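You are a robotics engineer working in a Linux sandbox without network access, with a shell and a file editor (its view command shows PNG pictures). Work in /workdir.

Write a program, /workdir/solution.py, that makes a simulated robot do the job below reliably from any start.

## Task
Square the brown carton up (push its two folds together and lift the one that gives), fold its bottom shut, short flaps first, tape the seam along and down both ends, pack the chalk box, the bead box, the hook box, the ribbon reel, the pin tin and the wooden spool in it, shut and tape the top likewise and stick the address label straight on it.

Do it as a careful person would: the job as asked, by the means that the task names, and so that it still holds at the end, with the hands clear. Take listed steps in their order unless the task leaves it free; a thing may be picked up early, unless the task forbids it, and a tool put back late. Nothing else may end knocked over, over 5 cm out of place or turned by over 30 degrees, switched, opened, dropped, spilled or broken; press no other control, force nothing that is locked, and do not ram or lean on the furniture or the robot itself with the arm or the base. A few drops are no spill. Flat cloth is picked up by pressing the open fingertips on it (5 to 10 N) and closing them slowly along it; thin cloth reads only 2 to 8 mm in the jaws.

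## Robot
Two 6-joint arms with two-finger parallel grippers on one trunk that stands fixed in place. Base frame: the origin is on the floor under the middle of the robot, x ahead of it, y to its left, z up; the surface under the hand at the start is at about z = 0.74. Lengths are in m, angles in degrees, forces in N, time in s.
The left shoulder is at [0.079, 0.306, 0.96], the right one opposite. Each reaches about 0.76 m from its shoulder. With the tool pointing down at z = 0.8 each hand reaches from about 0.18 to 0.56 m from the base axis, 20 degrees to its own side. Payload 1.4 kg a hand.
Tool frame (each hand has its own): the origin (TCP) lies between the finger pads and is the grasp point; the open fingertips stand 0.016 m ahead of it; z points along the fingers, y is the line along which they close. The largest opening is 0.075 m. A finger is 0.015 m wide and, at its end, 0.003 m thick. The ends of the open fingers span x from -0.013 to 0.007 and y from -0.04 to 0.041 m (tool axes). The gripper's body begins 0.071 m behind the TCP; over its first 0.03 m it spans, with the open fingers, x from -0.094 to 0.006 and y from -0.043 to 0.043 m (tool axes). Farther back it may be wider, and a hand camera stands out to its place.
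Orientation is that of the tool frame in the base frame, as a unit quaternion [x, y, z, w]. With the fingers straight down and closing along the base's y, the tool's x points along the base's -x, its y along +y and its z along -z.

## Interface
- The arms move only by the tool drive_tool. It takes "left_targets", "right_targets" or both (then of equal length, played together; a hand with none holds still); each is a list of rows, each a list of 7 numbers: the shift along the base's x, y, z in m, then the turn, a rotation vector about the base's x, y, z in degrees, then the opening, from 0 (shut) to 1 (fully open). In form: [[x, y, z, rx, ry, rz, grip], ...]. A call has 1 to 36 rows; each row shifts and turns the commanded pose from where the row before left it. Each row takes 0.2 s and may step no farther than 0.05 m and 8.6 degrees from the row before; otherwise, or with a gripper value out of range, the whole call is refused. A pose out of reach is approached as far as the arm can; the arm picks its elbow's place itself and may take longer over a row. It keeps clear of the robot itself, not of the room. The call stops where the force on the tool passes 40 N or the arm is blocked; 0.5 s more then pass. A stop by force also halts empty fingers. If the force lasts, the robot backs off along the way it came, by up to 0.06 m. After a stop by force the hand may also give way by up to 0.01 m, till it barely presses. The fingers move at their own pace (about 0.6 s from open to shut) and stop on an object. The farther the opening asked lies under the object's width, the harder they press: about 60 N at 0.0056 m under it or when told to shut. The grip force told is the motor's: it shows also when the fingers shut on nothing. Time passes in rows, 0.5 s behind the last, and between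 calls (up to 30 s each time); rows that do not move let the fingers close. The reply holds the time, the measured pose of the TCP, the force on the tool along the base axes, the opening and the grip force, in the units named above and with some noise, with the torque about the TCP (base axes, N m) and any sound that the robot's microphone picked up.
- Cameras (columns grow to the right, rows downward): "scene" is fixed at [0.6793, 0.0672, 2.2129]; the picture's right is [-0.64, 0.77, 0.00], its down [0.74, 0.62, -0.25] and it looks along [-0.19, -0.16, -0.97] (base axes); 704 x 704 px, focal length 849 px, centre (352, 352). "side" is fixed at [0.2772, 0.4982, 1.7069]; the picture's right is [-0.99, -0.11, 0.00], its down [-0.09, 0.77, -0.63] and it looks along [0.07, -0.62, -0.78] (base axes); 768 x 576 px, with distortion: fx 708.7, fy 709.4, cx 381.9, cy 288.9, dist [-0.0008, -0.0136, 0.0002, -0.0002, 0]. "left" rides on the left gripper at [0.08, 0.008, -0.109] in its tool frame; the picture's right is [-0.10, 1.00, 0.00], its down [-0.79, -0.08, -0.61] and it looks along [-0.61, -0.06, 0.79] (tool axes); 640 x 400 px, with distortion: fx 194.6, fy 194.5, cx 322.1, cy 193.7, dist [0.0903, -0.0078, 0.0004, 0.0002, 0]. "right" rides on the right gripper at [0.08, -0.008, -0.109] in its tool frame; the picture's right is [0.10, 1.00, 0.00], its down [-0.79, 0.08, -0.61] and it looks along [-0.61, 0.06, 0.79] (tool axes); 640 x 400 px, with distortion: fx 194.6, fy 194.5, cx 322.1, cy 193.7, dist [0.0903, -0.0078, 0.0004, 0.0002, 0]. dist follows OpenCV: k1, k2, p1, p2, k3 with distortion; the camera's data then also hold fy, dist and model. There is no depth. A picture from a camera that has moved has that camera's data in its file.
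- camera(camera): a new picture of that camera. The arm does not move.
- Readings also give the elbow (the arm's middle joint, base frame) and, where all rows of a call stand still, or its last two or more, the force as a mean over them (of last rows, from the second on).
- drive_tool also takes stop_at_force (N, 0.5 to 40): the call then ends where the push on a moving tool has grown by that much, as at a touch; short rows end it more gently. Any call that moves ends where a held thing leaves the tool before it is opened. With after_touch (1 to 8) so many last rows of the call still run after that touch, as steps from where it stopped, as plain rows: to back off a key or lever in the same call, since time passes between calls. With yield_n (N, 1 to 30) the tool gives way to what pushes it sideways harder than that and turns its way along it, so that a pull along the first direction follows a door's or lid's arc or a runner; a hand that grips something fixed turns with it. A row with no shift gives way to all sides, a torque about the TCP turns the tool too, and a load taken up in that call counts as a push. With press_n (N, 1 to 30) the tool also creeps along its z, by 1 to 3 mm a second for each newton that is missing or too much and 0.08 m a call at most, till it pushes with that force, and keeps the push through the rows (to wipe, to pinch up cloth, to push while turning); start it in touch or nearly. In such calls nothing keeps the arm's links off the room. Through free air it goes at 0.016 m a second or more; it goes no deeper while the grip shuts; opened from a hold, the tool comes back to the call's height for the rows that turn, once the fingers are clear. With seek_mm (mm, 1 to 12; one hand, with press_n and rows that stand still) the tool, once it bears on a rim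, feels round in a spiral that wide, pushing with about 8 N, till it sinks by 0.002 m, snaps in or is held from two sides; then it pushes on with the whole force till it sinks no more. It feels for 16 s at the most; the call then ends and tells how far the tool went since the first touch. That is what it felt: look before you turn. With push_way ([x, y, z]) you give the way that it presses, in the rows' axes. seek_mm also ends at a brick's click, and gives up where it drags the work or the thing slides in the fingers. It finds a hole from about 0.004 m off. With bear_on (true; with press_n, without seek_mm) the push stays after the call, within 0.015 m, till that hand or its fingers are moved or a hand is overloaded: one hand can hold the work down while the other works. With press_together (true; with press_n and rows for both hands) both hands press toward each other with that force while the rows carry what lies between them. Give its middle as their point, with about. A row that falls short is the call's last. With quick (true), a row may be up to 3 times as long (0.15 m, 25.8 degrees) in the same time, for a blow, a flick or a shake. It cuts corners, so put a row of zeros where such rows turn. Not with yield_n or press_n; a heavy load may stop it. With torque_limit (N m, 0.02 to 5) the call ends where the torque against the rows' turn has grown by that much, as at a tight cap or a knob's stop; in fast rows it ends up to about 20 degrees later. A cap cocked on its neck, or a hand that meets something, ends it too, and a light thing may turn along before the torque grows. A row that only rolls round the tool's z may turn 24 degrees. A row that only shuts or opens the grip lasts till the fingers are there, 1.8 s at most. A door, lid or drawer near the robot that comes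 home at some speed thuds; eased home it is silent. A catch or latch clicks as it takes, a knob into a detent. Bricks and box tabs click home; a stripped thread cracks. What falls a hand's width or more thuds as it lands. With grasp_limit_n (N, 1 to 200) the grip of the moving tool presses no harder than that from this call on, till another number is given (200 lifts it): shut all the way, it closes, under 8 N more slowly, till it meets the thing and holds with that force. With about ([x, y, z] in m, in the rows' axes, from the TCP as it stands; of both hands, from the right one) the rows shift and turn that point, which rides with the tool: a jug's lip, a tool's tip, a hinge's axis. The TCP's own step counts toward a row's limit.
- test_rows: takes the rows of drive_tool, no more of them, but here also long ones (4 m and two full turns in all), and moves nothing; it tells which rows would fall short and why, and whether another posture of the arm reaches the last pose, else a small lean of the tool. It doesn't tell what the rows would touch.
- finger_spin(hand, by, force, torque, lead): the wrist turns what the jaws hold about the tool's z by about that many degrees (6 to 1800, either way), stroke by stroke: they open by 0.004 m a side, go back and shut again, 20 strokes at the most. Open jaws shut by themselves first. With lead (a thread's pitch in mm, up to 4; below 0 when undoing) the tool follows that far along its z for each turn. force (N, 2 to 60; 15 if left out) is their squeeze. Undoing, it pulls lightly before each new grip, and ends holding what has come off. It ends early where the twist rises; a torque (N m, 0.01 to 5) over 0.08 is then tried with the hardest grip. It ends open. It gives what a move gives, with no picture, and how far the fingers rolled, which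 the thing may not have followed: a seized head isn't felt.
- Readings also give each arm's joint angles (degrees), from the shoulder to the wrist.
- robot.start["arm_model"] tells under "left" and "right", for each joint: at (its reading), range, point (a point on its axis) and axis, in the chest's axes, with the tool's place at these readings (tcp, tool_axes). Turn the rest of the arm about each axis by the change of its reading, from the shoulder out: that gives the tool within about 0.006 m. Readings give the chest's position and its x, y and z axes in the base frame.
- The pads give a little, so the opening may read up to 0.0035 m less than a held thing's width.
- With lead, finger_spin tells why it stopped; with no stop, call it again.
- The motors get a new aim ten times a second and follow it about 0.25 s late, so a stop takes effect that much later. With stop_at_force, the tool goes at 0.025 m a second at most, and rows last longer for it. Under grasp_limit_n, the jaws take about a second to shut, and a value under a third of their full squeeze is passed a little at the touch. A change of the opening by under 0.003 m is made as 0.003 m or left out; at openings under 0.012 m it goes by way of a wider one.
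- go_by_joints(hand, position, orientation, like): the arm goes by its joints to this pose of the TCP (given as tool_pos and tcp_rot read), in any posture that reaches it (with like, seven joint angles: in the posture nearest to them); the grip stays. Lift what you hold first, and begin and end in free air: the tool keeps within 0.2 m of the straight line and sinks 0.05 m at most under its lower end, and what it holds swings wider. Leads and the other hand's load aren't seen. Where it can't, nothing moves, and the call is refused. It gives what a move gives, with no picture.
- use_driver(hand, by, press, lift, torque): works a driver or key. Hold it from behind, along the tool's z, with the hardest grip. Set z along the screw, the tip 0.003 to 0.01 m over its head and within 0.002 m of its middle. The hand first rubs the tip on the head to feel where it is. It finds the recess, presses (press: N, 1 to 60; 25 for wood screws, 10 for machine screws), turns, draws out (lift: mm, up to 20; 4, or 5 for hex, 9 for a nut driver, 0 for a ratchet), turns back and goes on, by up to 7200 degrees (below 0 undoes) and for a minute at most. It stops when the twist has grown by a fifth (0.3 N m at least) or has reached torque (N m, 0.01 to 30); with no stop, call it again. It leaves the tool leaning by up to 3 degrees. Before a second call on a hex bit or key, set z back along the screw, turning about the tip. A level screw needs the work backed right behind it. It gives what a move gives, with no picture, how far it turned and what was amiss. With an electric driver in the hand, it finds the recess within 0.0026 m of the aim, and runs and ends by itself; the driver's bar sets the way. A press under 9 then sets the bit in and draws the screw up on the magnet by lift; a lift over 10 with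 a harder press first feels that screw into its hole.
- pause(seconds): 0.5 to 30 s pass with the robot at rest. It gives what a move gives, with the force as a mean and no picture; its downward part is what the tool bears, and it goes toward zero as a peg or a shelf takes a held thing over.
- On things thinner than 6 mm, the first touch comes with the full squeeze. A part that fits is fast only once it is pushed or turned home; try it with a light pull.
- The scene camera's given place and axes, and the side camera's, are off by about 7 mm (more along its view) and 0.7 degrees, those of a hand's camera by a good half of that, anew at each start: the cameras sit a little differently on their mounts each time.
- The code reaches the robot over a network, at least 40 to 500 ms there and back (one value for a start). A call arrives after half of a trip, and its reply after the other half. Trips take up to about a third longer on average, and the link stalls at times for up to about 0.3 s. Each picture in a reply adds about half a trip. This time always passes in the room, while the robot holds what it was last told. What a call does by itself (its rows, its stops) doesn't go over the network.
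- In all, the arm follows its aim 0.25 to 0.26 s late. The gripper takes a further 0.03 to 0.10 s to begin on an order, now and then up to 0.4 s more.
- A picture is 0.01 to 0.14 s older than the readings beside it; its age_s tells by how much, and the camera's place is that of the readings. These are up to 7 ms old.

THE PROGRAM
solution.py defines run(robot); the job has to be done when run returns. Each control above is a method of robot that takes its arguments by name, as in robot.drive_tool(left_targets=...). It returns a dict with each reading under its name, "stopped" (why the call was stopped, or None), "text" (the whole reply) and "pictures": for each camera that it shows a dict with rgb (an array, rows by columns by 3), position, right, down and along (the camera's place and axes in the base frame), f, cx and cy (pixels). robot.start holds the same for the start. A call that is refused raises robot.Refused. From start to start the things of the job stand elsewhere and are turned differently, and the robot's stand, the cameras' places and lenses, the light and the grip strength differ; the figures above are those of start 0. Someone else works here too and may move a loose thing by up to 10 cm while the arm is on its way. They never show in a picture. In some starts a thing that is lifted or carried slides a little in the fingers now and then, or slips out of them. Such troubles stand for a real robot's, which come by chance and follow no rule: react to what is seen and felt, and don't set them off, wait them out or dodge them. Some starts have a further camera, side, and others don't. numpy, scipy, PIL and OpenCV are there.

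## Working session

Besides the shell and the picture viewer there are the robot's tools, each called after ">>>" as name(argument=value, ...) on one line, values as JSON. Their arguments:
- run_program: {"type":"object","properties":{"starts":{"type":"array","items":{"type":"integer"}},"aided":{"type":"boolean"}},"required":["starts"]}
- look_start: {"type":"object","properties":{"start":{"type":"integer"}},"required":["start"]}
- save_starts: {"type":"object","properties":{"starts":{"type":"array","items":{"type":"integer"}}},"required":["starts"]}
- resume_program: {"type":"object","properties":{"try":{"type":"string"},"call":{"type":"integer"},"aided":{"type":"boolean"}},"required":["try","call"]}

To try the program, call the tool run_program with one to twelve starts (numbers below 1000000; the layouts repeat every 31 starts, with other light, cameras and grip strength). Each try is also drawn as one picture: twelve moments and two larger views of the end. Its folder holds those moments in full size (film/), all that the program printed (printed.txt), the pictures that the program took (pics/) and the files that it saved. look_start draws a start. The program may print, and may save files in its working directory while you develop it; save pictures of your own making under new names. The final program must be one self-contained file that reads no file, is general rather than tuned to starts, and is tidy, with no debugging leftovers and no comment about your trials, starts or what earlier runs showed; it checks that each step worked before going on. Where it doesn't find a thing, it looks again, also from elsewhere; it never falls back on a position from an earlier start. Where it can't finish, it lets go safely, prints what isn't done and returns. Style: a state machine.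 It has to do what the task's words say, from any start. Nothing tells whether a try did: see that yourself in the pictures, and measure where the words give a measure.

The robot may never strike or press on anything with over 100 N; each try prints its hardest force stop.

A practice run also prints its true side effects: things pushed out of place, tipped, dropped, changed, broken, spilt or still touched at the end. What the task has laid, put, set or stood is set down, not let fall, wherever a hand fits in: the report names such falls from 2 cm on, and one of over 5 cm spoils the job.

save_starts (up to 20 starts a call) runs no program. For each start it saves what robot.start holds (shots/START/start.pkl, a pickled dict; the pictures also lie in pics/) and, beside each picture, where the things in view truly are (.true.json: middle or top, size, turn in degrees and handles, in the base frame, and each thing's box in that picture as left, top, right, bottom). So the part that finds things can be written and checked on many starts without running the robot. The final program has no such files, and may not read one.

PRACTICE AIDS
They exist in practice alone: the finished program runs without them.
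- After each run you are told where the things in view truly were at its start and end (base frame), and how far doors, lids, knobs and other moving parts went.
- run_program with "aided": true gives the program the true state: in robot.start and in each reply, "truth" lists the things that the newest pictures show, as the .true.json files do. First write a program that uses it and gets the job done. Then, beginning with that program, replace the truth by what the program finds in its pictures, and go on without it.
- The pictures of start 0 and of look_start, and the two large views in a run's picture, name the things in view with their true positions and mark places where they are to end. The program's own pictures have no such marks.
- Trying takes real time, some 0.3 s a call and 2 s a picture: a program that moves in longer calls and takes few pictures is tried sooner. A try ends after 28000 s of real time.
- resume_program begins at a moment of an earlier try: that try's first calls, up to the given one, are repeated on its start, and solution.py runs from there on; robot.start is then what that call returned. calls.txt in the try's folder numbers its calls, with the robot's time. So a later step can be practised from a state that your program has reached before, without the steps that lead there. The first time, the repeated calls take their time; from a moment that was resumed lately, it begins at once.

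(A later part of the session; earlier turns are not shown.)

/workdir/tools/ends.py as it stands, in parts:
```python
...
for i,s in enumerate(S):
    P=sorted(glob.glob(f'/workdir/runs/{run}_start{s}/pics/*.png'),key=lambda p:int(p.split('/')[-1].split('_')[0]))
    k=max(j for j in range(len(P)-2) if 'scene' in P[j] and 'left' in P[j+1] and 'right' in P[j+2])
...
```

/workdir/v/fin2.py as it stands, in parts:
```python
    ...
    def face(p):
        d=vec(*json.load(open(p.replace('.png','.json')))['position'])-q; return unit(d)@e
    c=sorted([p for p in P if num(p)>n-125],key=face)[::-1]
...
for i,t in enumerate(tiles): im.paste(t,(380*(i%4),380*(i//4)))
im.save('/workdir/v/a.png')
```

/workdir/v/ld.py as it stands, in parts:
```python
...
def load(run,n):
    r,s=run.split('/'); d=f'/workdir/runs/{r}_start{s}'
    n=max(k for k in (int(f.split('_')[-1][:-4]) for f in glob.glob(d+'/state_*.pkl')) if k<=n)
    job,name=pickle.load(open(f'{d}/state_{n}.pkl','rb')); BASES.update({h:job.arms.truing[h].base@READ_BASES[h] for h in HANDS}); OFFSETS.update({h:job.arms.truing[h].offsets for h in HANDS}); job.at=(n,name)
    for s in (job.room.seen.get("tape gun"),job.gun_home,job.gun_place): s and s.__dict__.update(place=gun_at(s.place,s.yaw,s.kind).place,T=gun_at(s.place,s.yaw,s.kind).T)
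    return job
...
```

View /workdir/v/ends128.png

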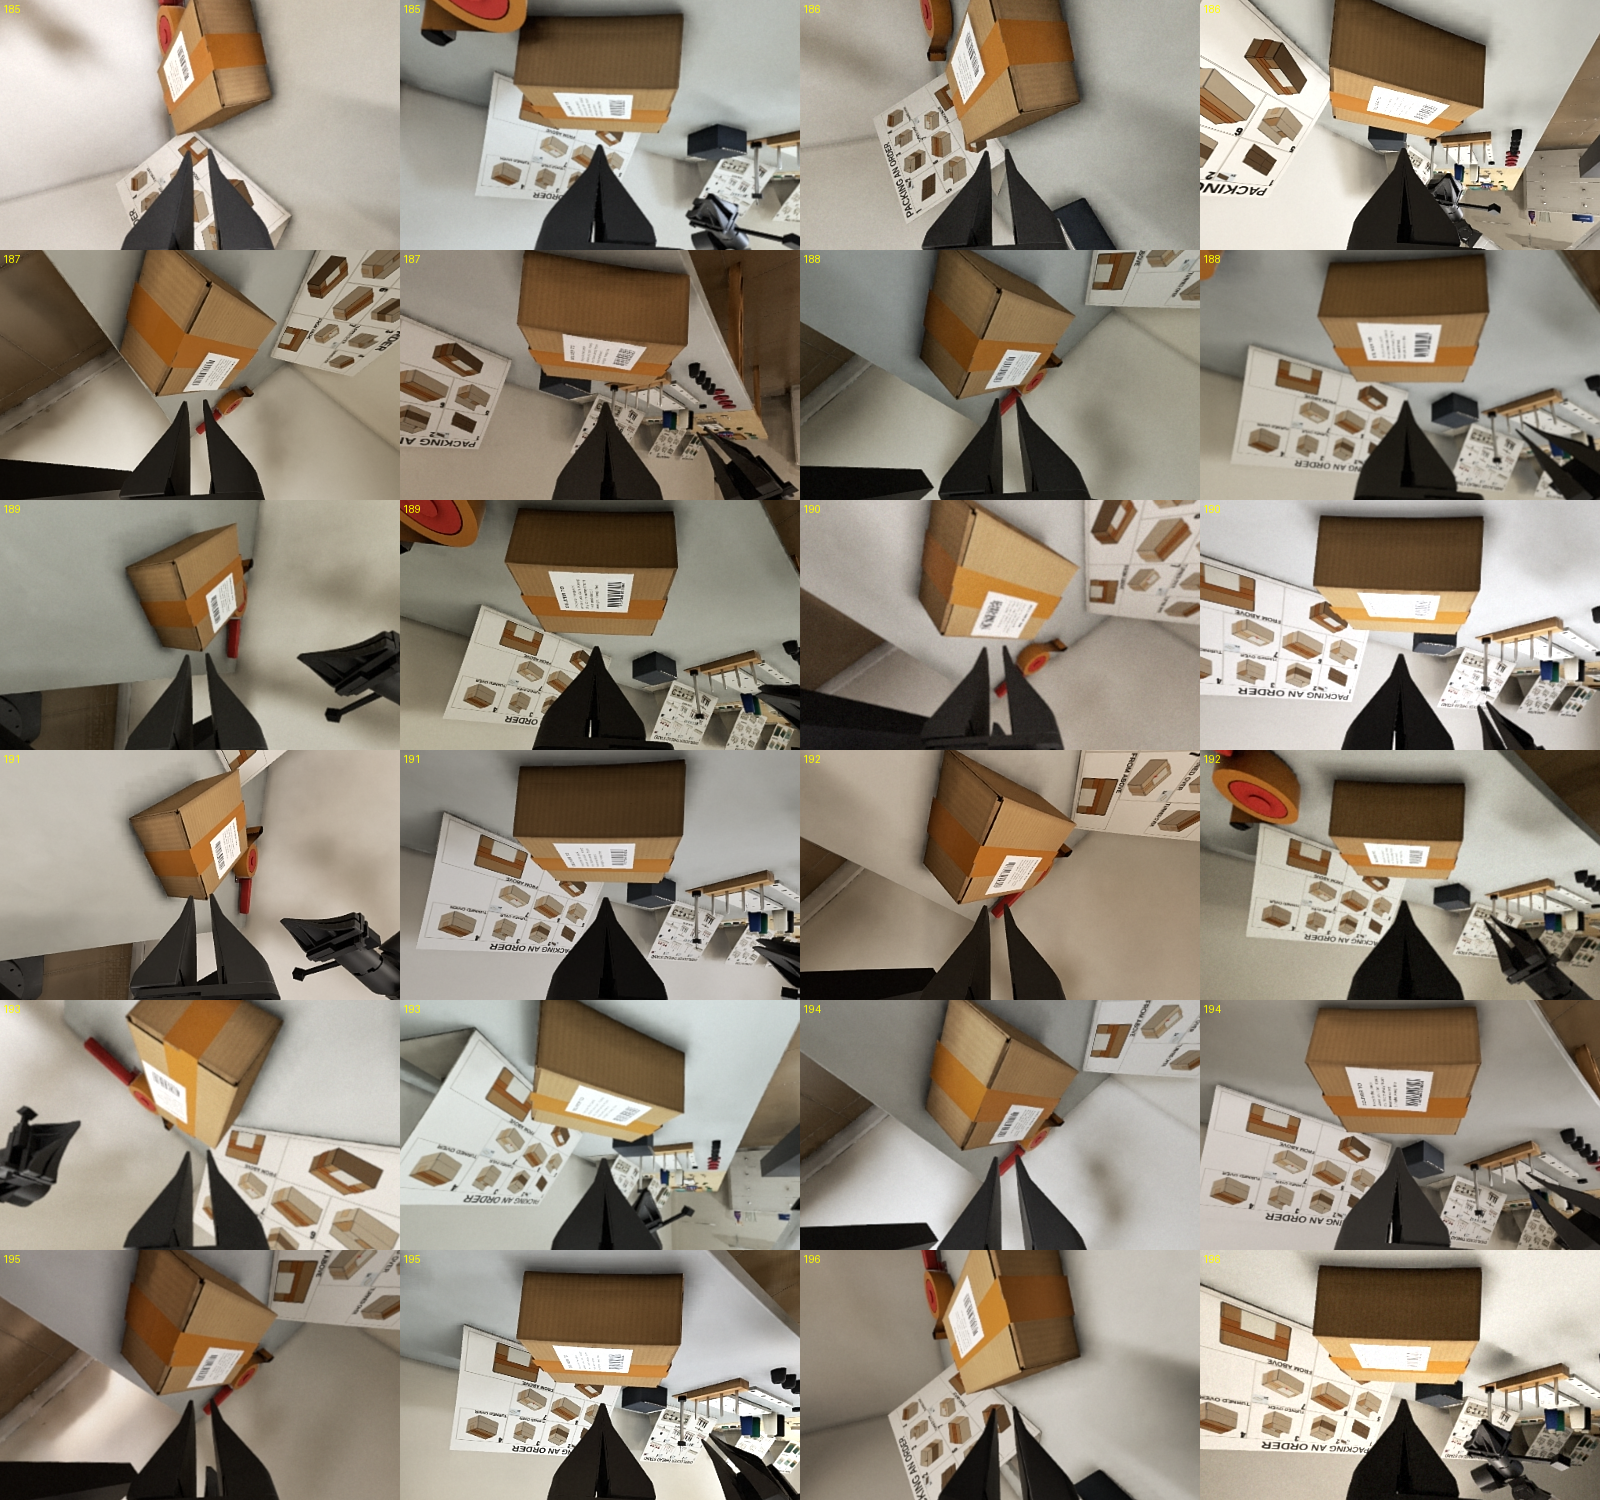

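View /workdir/v/scene128.png

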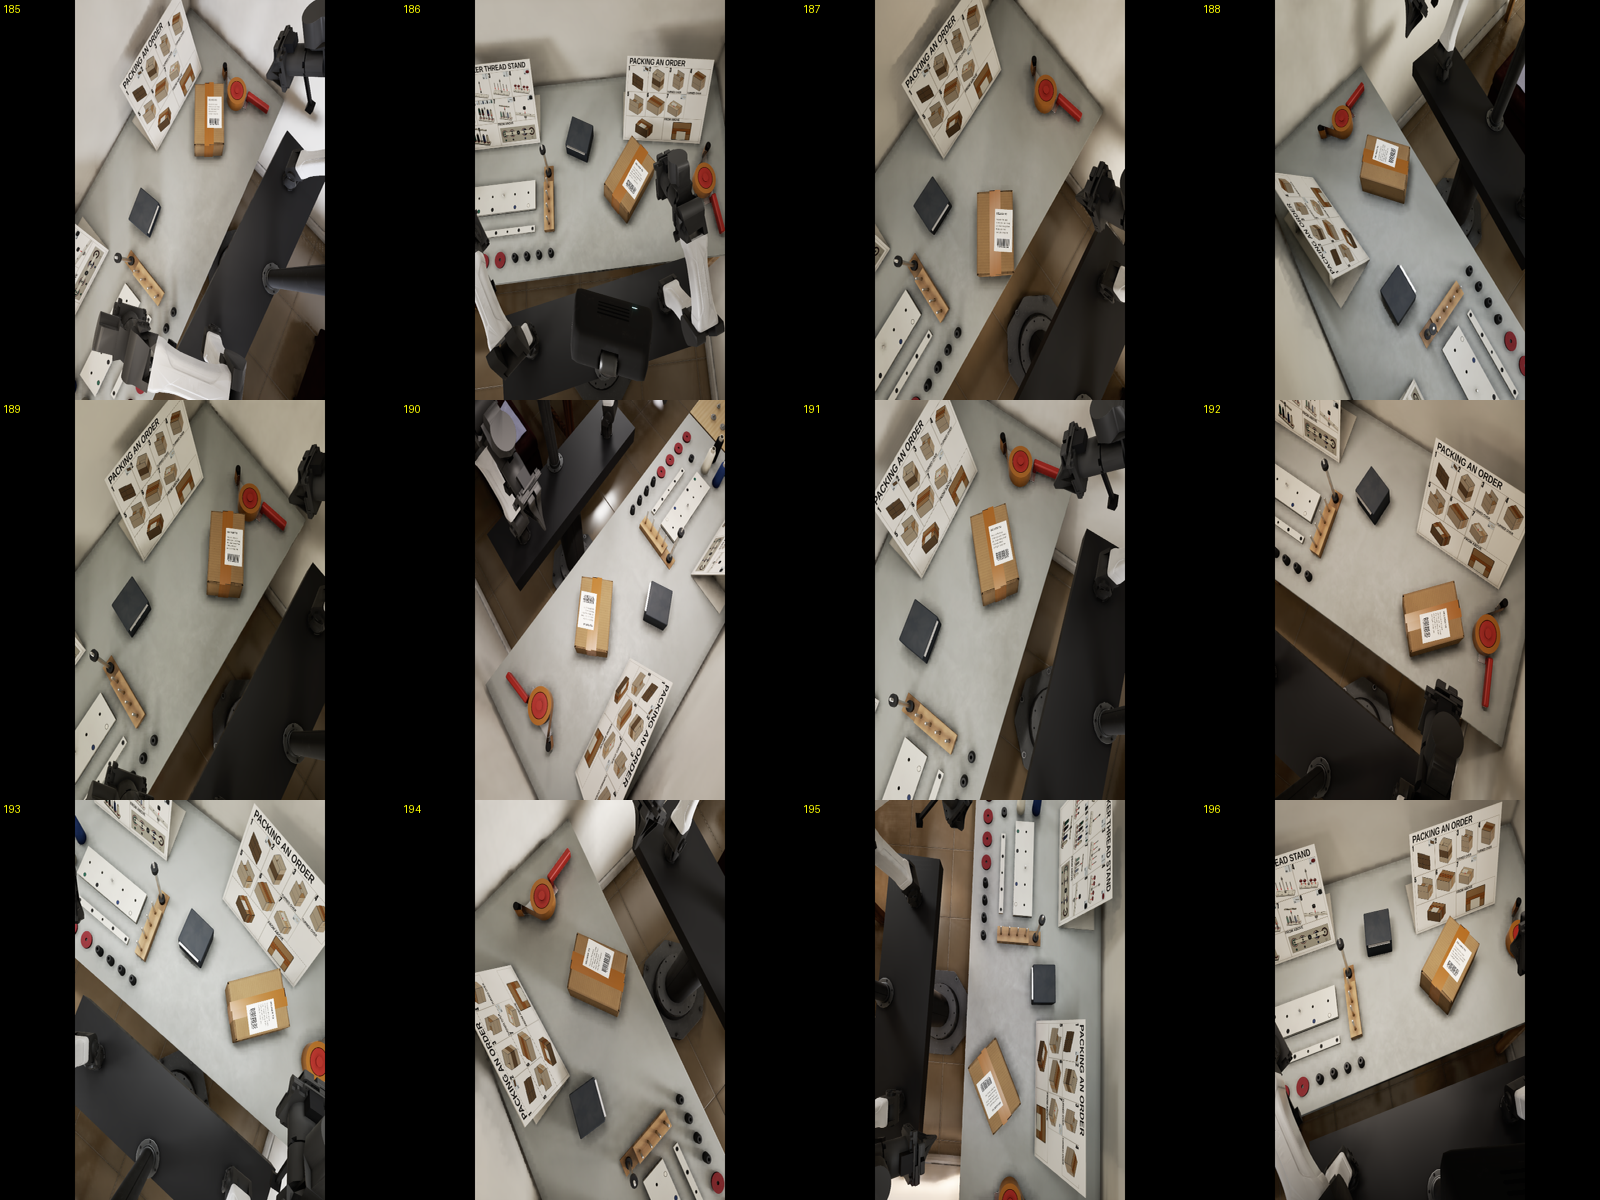

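```bash
cd /workdir && cat > tools/packed.py <<'X'
"""packed.py RUN starts... : scene views of the open carton after the last item went in"""
import sys,glob,json
import numpy as np
from PIL import Image,ImageDraw
run=sys.argv[1]; S=sys.argv[2:]
N=6
W=Image.new('RGB',(N*270,len(S)*270))
for i,s in enumerate(S):
    P=sorted(glob.glob(f'/workdir/runs/{run}_start{s}/pics/*.png'),key=lambda p:int(p.split('/')[-1].split('_')[0]))
    K=[j for j in range(len(P)-2) if 'scene' in P[j] and 'left' in P[j+1] and 'right' in P[j+2]]
    k=K[int(np.argmax(np.diff(K)))+1]
    sc=[j for j in range(len(P)) if 'scene' in P[j]]
    at=sc.index(k)
    for n,j in enumerate(sc[at-3:at+3]):
        c=json.load(open(P[j][:-4]+'.json'))
        d=np.array([0.42,-0.19,0.8])-c['position']
        u=c['cx']+c['f']*(d@c['right'])/(d@c['along']); v=c['cy']+c['f']*(d@c['down'])/(d@c['along'])
        r=0.2*c['f']/(d@c['along'])
        im=Image.open(P[j]).convert('RGB').crop((int(u-r),int(v-r),int(u+r),int(v+r))).resize((270,270),Image.LANCZOS)
        im=Image.fromarray((255*(np.asarray(im)/255)**0.7).astype('uint8'))
        ImageDraw.Draw(im).text((3,3),f'{s} {P[j].split("/")[-1]}',fill='yellow'); W.paste(im,(n*270,i*270))
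W.save('/workdir/v/a.png')
X
ls runs/128_start185/pics | head -5; cat $(ls runs/128_start185/pics/*scene*.json | tail -1) | head -c 700; python3 tools/packed.py 128 185 186 188 190 192 194
```

```text
000_left.json
000_left.png
000_right.json
000_right.png
000_scene.json
{"position": [0.208, 0.2099, 1.8155], "right": [-0.7702, -0.6378, 0.0], "down": [-0.6206, 0.7493, -0.2311], "along": [0.1474, -0.178, -0.9729], "f": 563.8, "cx": 352.0, "cy": 352.0, "age_s": 0.096}
```

View /workdir/v/a.png

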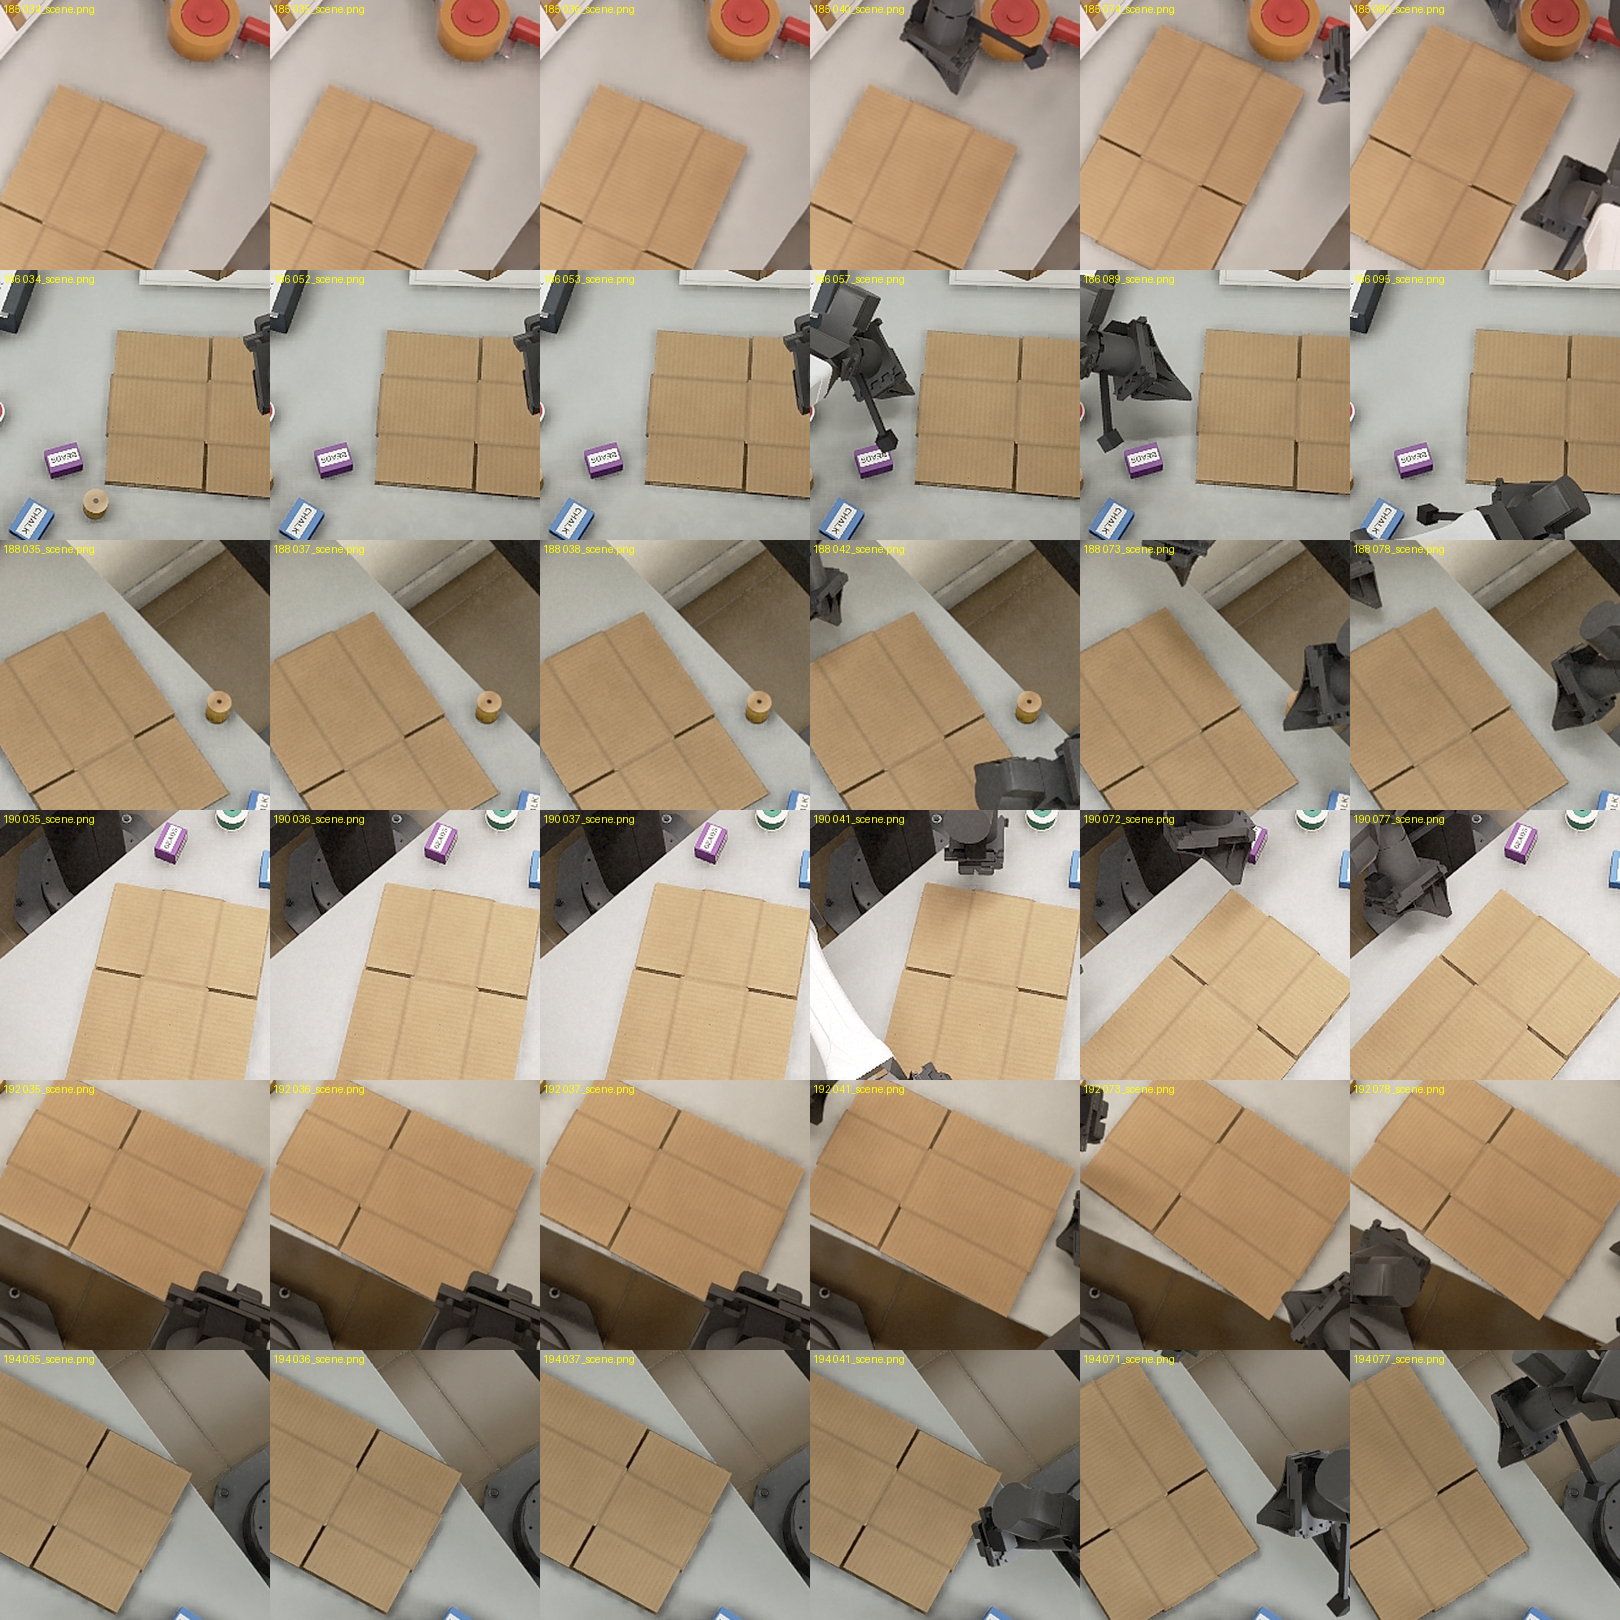

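```bash
cd /workdir && grep -n "PACKING_SPOTS =" solution.py; sed -n 2521,2528p solution.py; sed -n 2465,2482p solution.py; python3 - <<'X'
import glob,json,numpy as np
s=186
P=sorted(glob.glob(f'/workdir/runs/128_start{s}/pics/*.png'),key=lambda p:int(p.split('/')[-1].split('_')[0]))
out=[]
for p in P:
    n=int(p.split('/')[-1].split('_')[0])
    if 500<n<680:
        c=json.load(open(p[:-4]+'.json'))
        out.append(p.split('/')[-1][:-4]+(str(np.round(c['position'],2))+str(round(c['along'][2],2)) if 'right' in p else ''))
print(' '.join(out))
X
```

```text
1937:PACKING_SPOTS = places(0.44, -0.21, (-76, -71, -81, -66))
    def unmoved(self, spread):
        """Checks with all cameras that the carton is still where the hands have come for it."""
        was = self.carton
        d, a = gap(was.T, self.locate(spread, (), HANDS).T)
        if d > 0.012 or a > 5:
            raise Trouble('the carton has been moved')
        return self.carton

    def locate(self, spread, watchers=HANDS, cameras=(), guesses=()):
        """Fits the carton to the pictures of the scene camera, of some hands that go to look and of other cameras."""
        watchers = [h for h in watchers if self.eyes.watch(h, self.carton.middle, 0.16, self.around())]
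        views, guesses = [self.eyes.look(camera) for camera in ('scene', *watchers, *cameras)], guesses or [self.carton]
        fits = [Fit(C, spread, views) for C in guesses]
        if max(fit.support for fit in fits) < 0.6:
            fits += [Fit(roughly(views[0], C), np.maximum(2 * spread, loose(0.015, 6)), views) for C in guesses]
        fit = max(fits, key=lambda f: f.support * f.found ** 0.15)
        if fit.support < 0.4:
            raise Trouble('the carton does not look as it should')
        self.carton = fit.shape
        return self.carton


# ---------------------------------------------------------------- handling the carton

CLAMP_FORCE = 6.0

507_right[0.4  0.1  0.97]-0.97 518_scene 519_left 520_right[ 0.42 -0.14  1.1 ]-0.97 531_left 546_right[0.34 0.07 0.97]-0.97 552_scene 553_left 554_right[ 0.47 -0.29  1.1 ]-0.97 564_right[0.32 0.06 0.97]-0.87 571_scene 572_left 573_right[ 0.46 -0.28  1.09]-0.86 586_scene 587_left 588_right[ 0.3  -0.49  1.  ]-0.15 590_scene 591_left 592_right[ 0.36 -0.36  1.03]-0.59 603_scene 604_left 605_right[ 0.3  -0.49  1.  ]-0.15 608_scene 609_left 610_right[ 0.3  -0.14  1.03]-0.6 621_scene 622_left 623_right[ 0.3  -0.49  1.  ]-0.14 626_scene 627_left 628_right[ 0.43 -0.46  0.94]-0.13 633_scene 634_left 635_right[ 0.3  -0.49  1.  ]-0.14 637_scene 638_left 639_right[ 0.38 -0.33  1.02]-0.78 653_scene 654_left 655_right[ 0.34 -0.16  1.02]-0.78 667_scene 668_left 669_right[ 0.35 -0.33  1.01]-0.72
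```

```bash
cd /workdir && cat > tools/packed.py <<'X'
"""packed.py RUN starts... : the right hand's views into the carton before the last three items go in"""
import sys,glob,json
import numpy as np
from PIL import Image,ImageDraw
run=sys.argv[1]; S=sys.argv[2:]
W=Image.new('RGB',(4*400,len(S)*260))
for i,s in enumerate(S):
    P=sorted(glob.glob(f'/workdir/runs/{run}_start{s}/pics/*.png'),key=lambda p:int(p.split('/')[-1].split('_')[0]))
    K=[j+2 for j in range(len(P)-2) if 'scene' in P[j] and 'left' in P[j+1] and 'right' in P[j+2]]
    cam=lambda j: json.load(open(P[j][:-4]+'.json'))
    K=[j for j in K if cam(j)['position'][2]>1.07 and cam(j)['along'][2]<-0.8 and int(P[j].split('/')[-1].split('_')[0])<int(P[-1].split('/')[-1].split('_')[0])-150]
    for n,j in enumerate(K[-4:]):
        im=Image.open(P[j]).convert('RGB').crop((170,60,470,255)).resize((400,260),Image.LANCZOS)
        im=Image.fromarray((255*(np.asarray(im)/255)**0.7).astype('uint8'))
        ImageDraw.Draw(im).text((3,3),f'{s} {P[j].split("/")[-1]}',fill='red'); W.paste(im,(n*400,i*260))
W.save('/workdir/v/a.png')
X
python3 tools/packed.py 128 185 186 188 190 192 194
```

```text
(no output)
```

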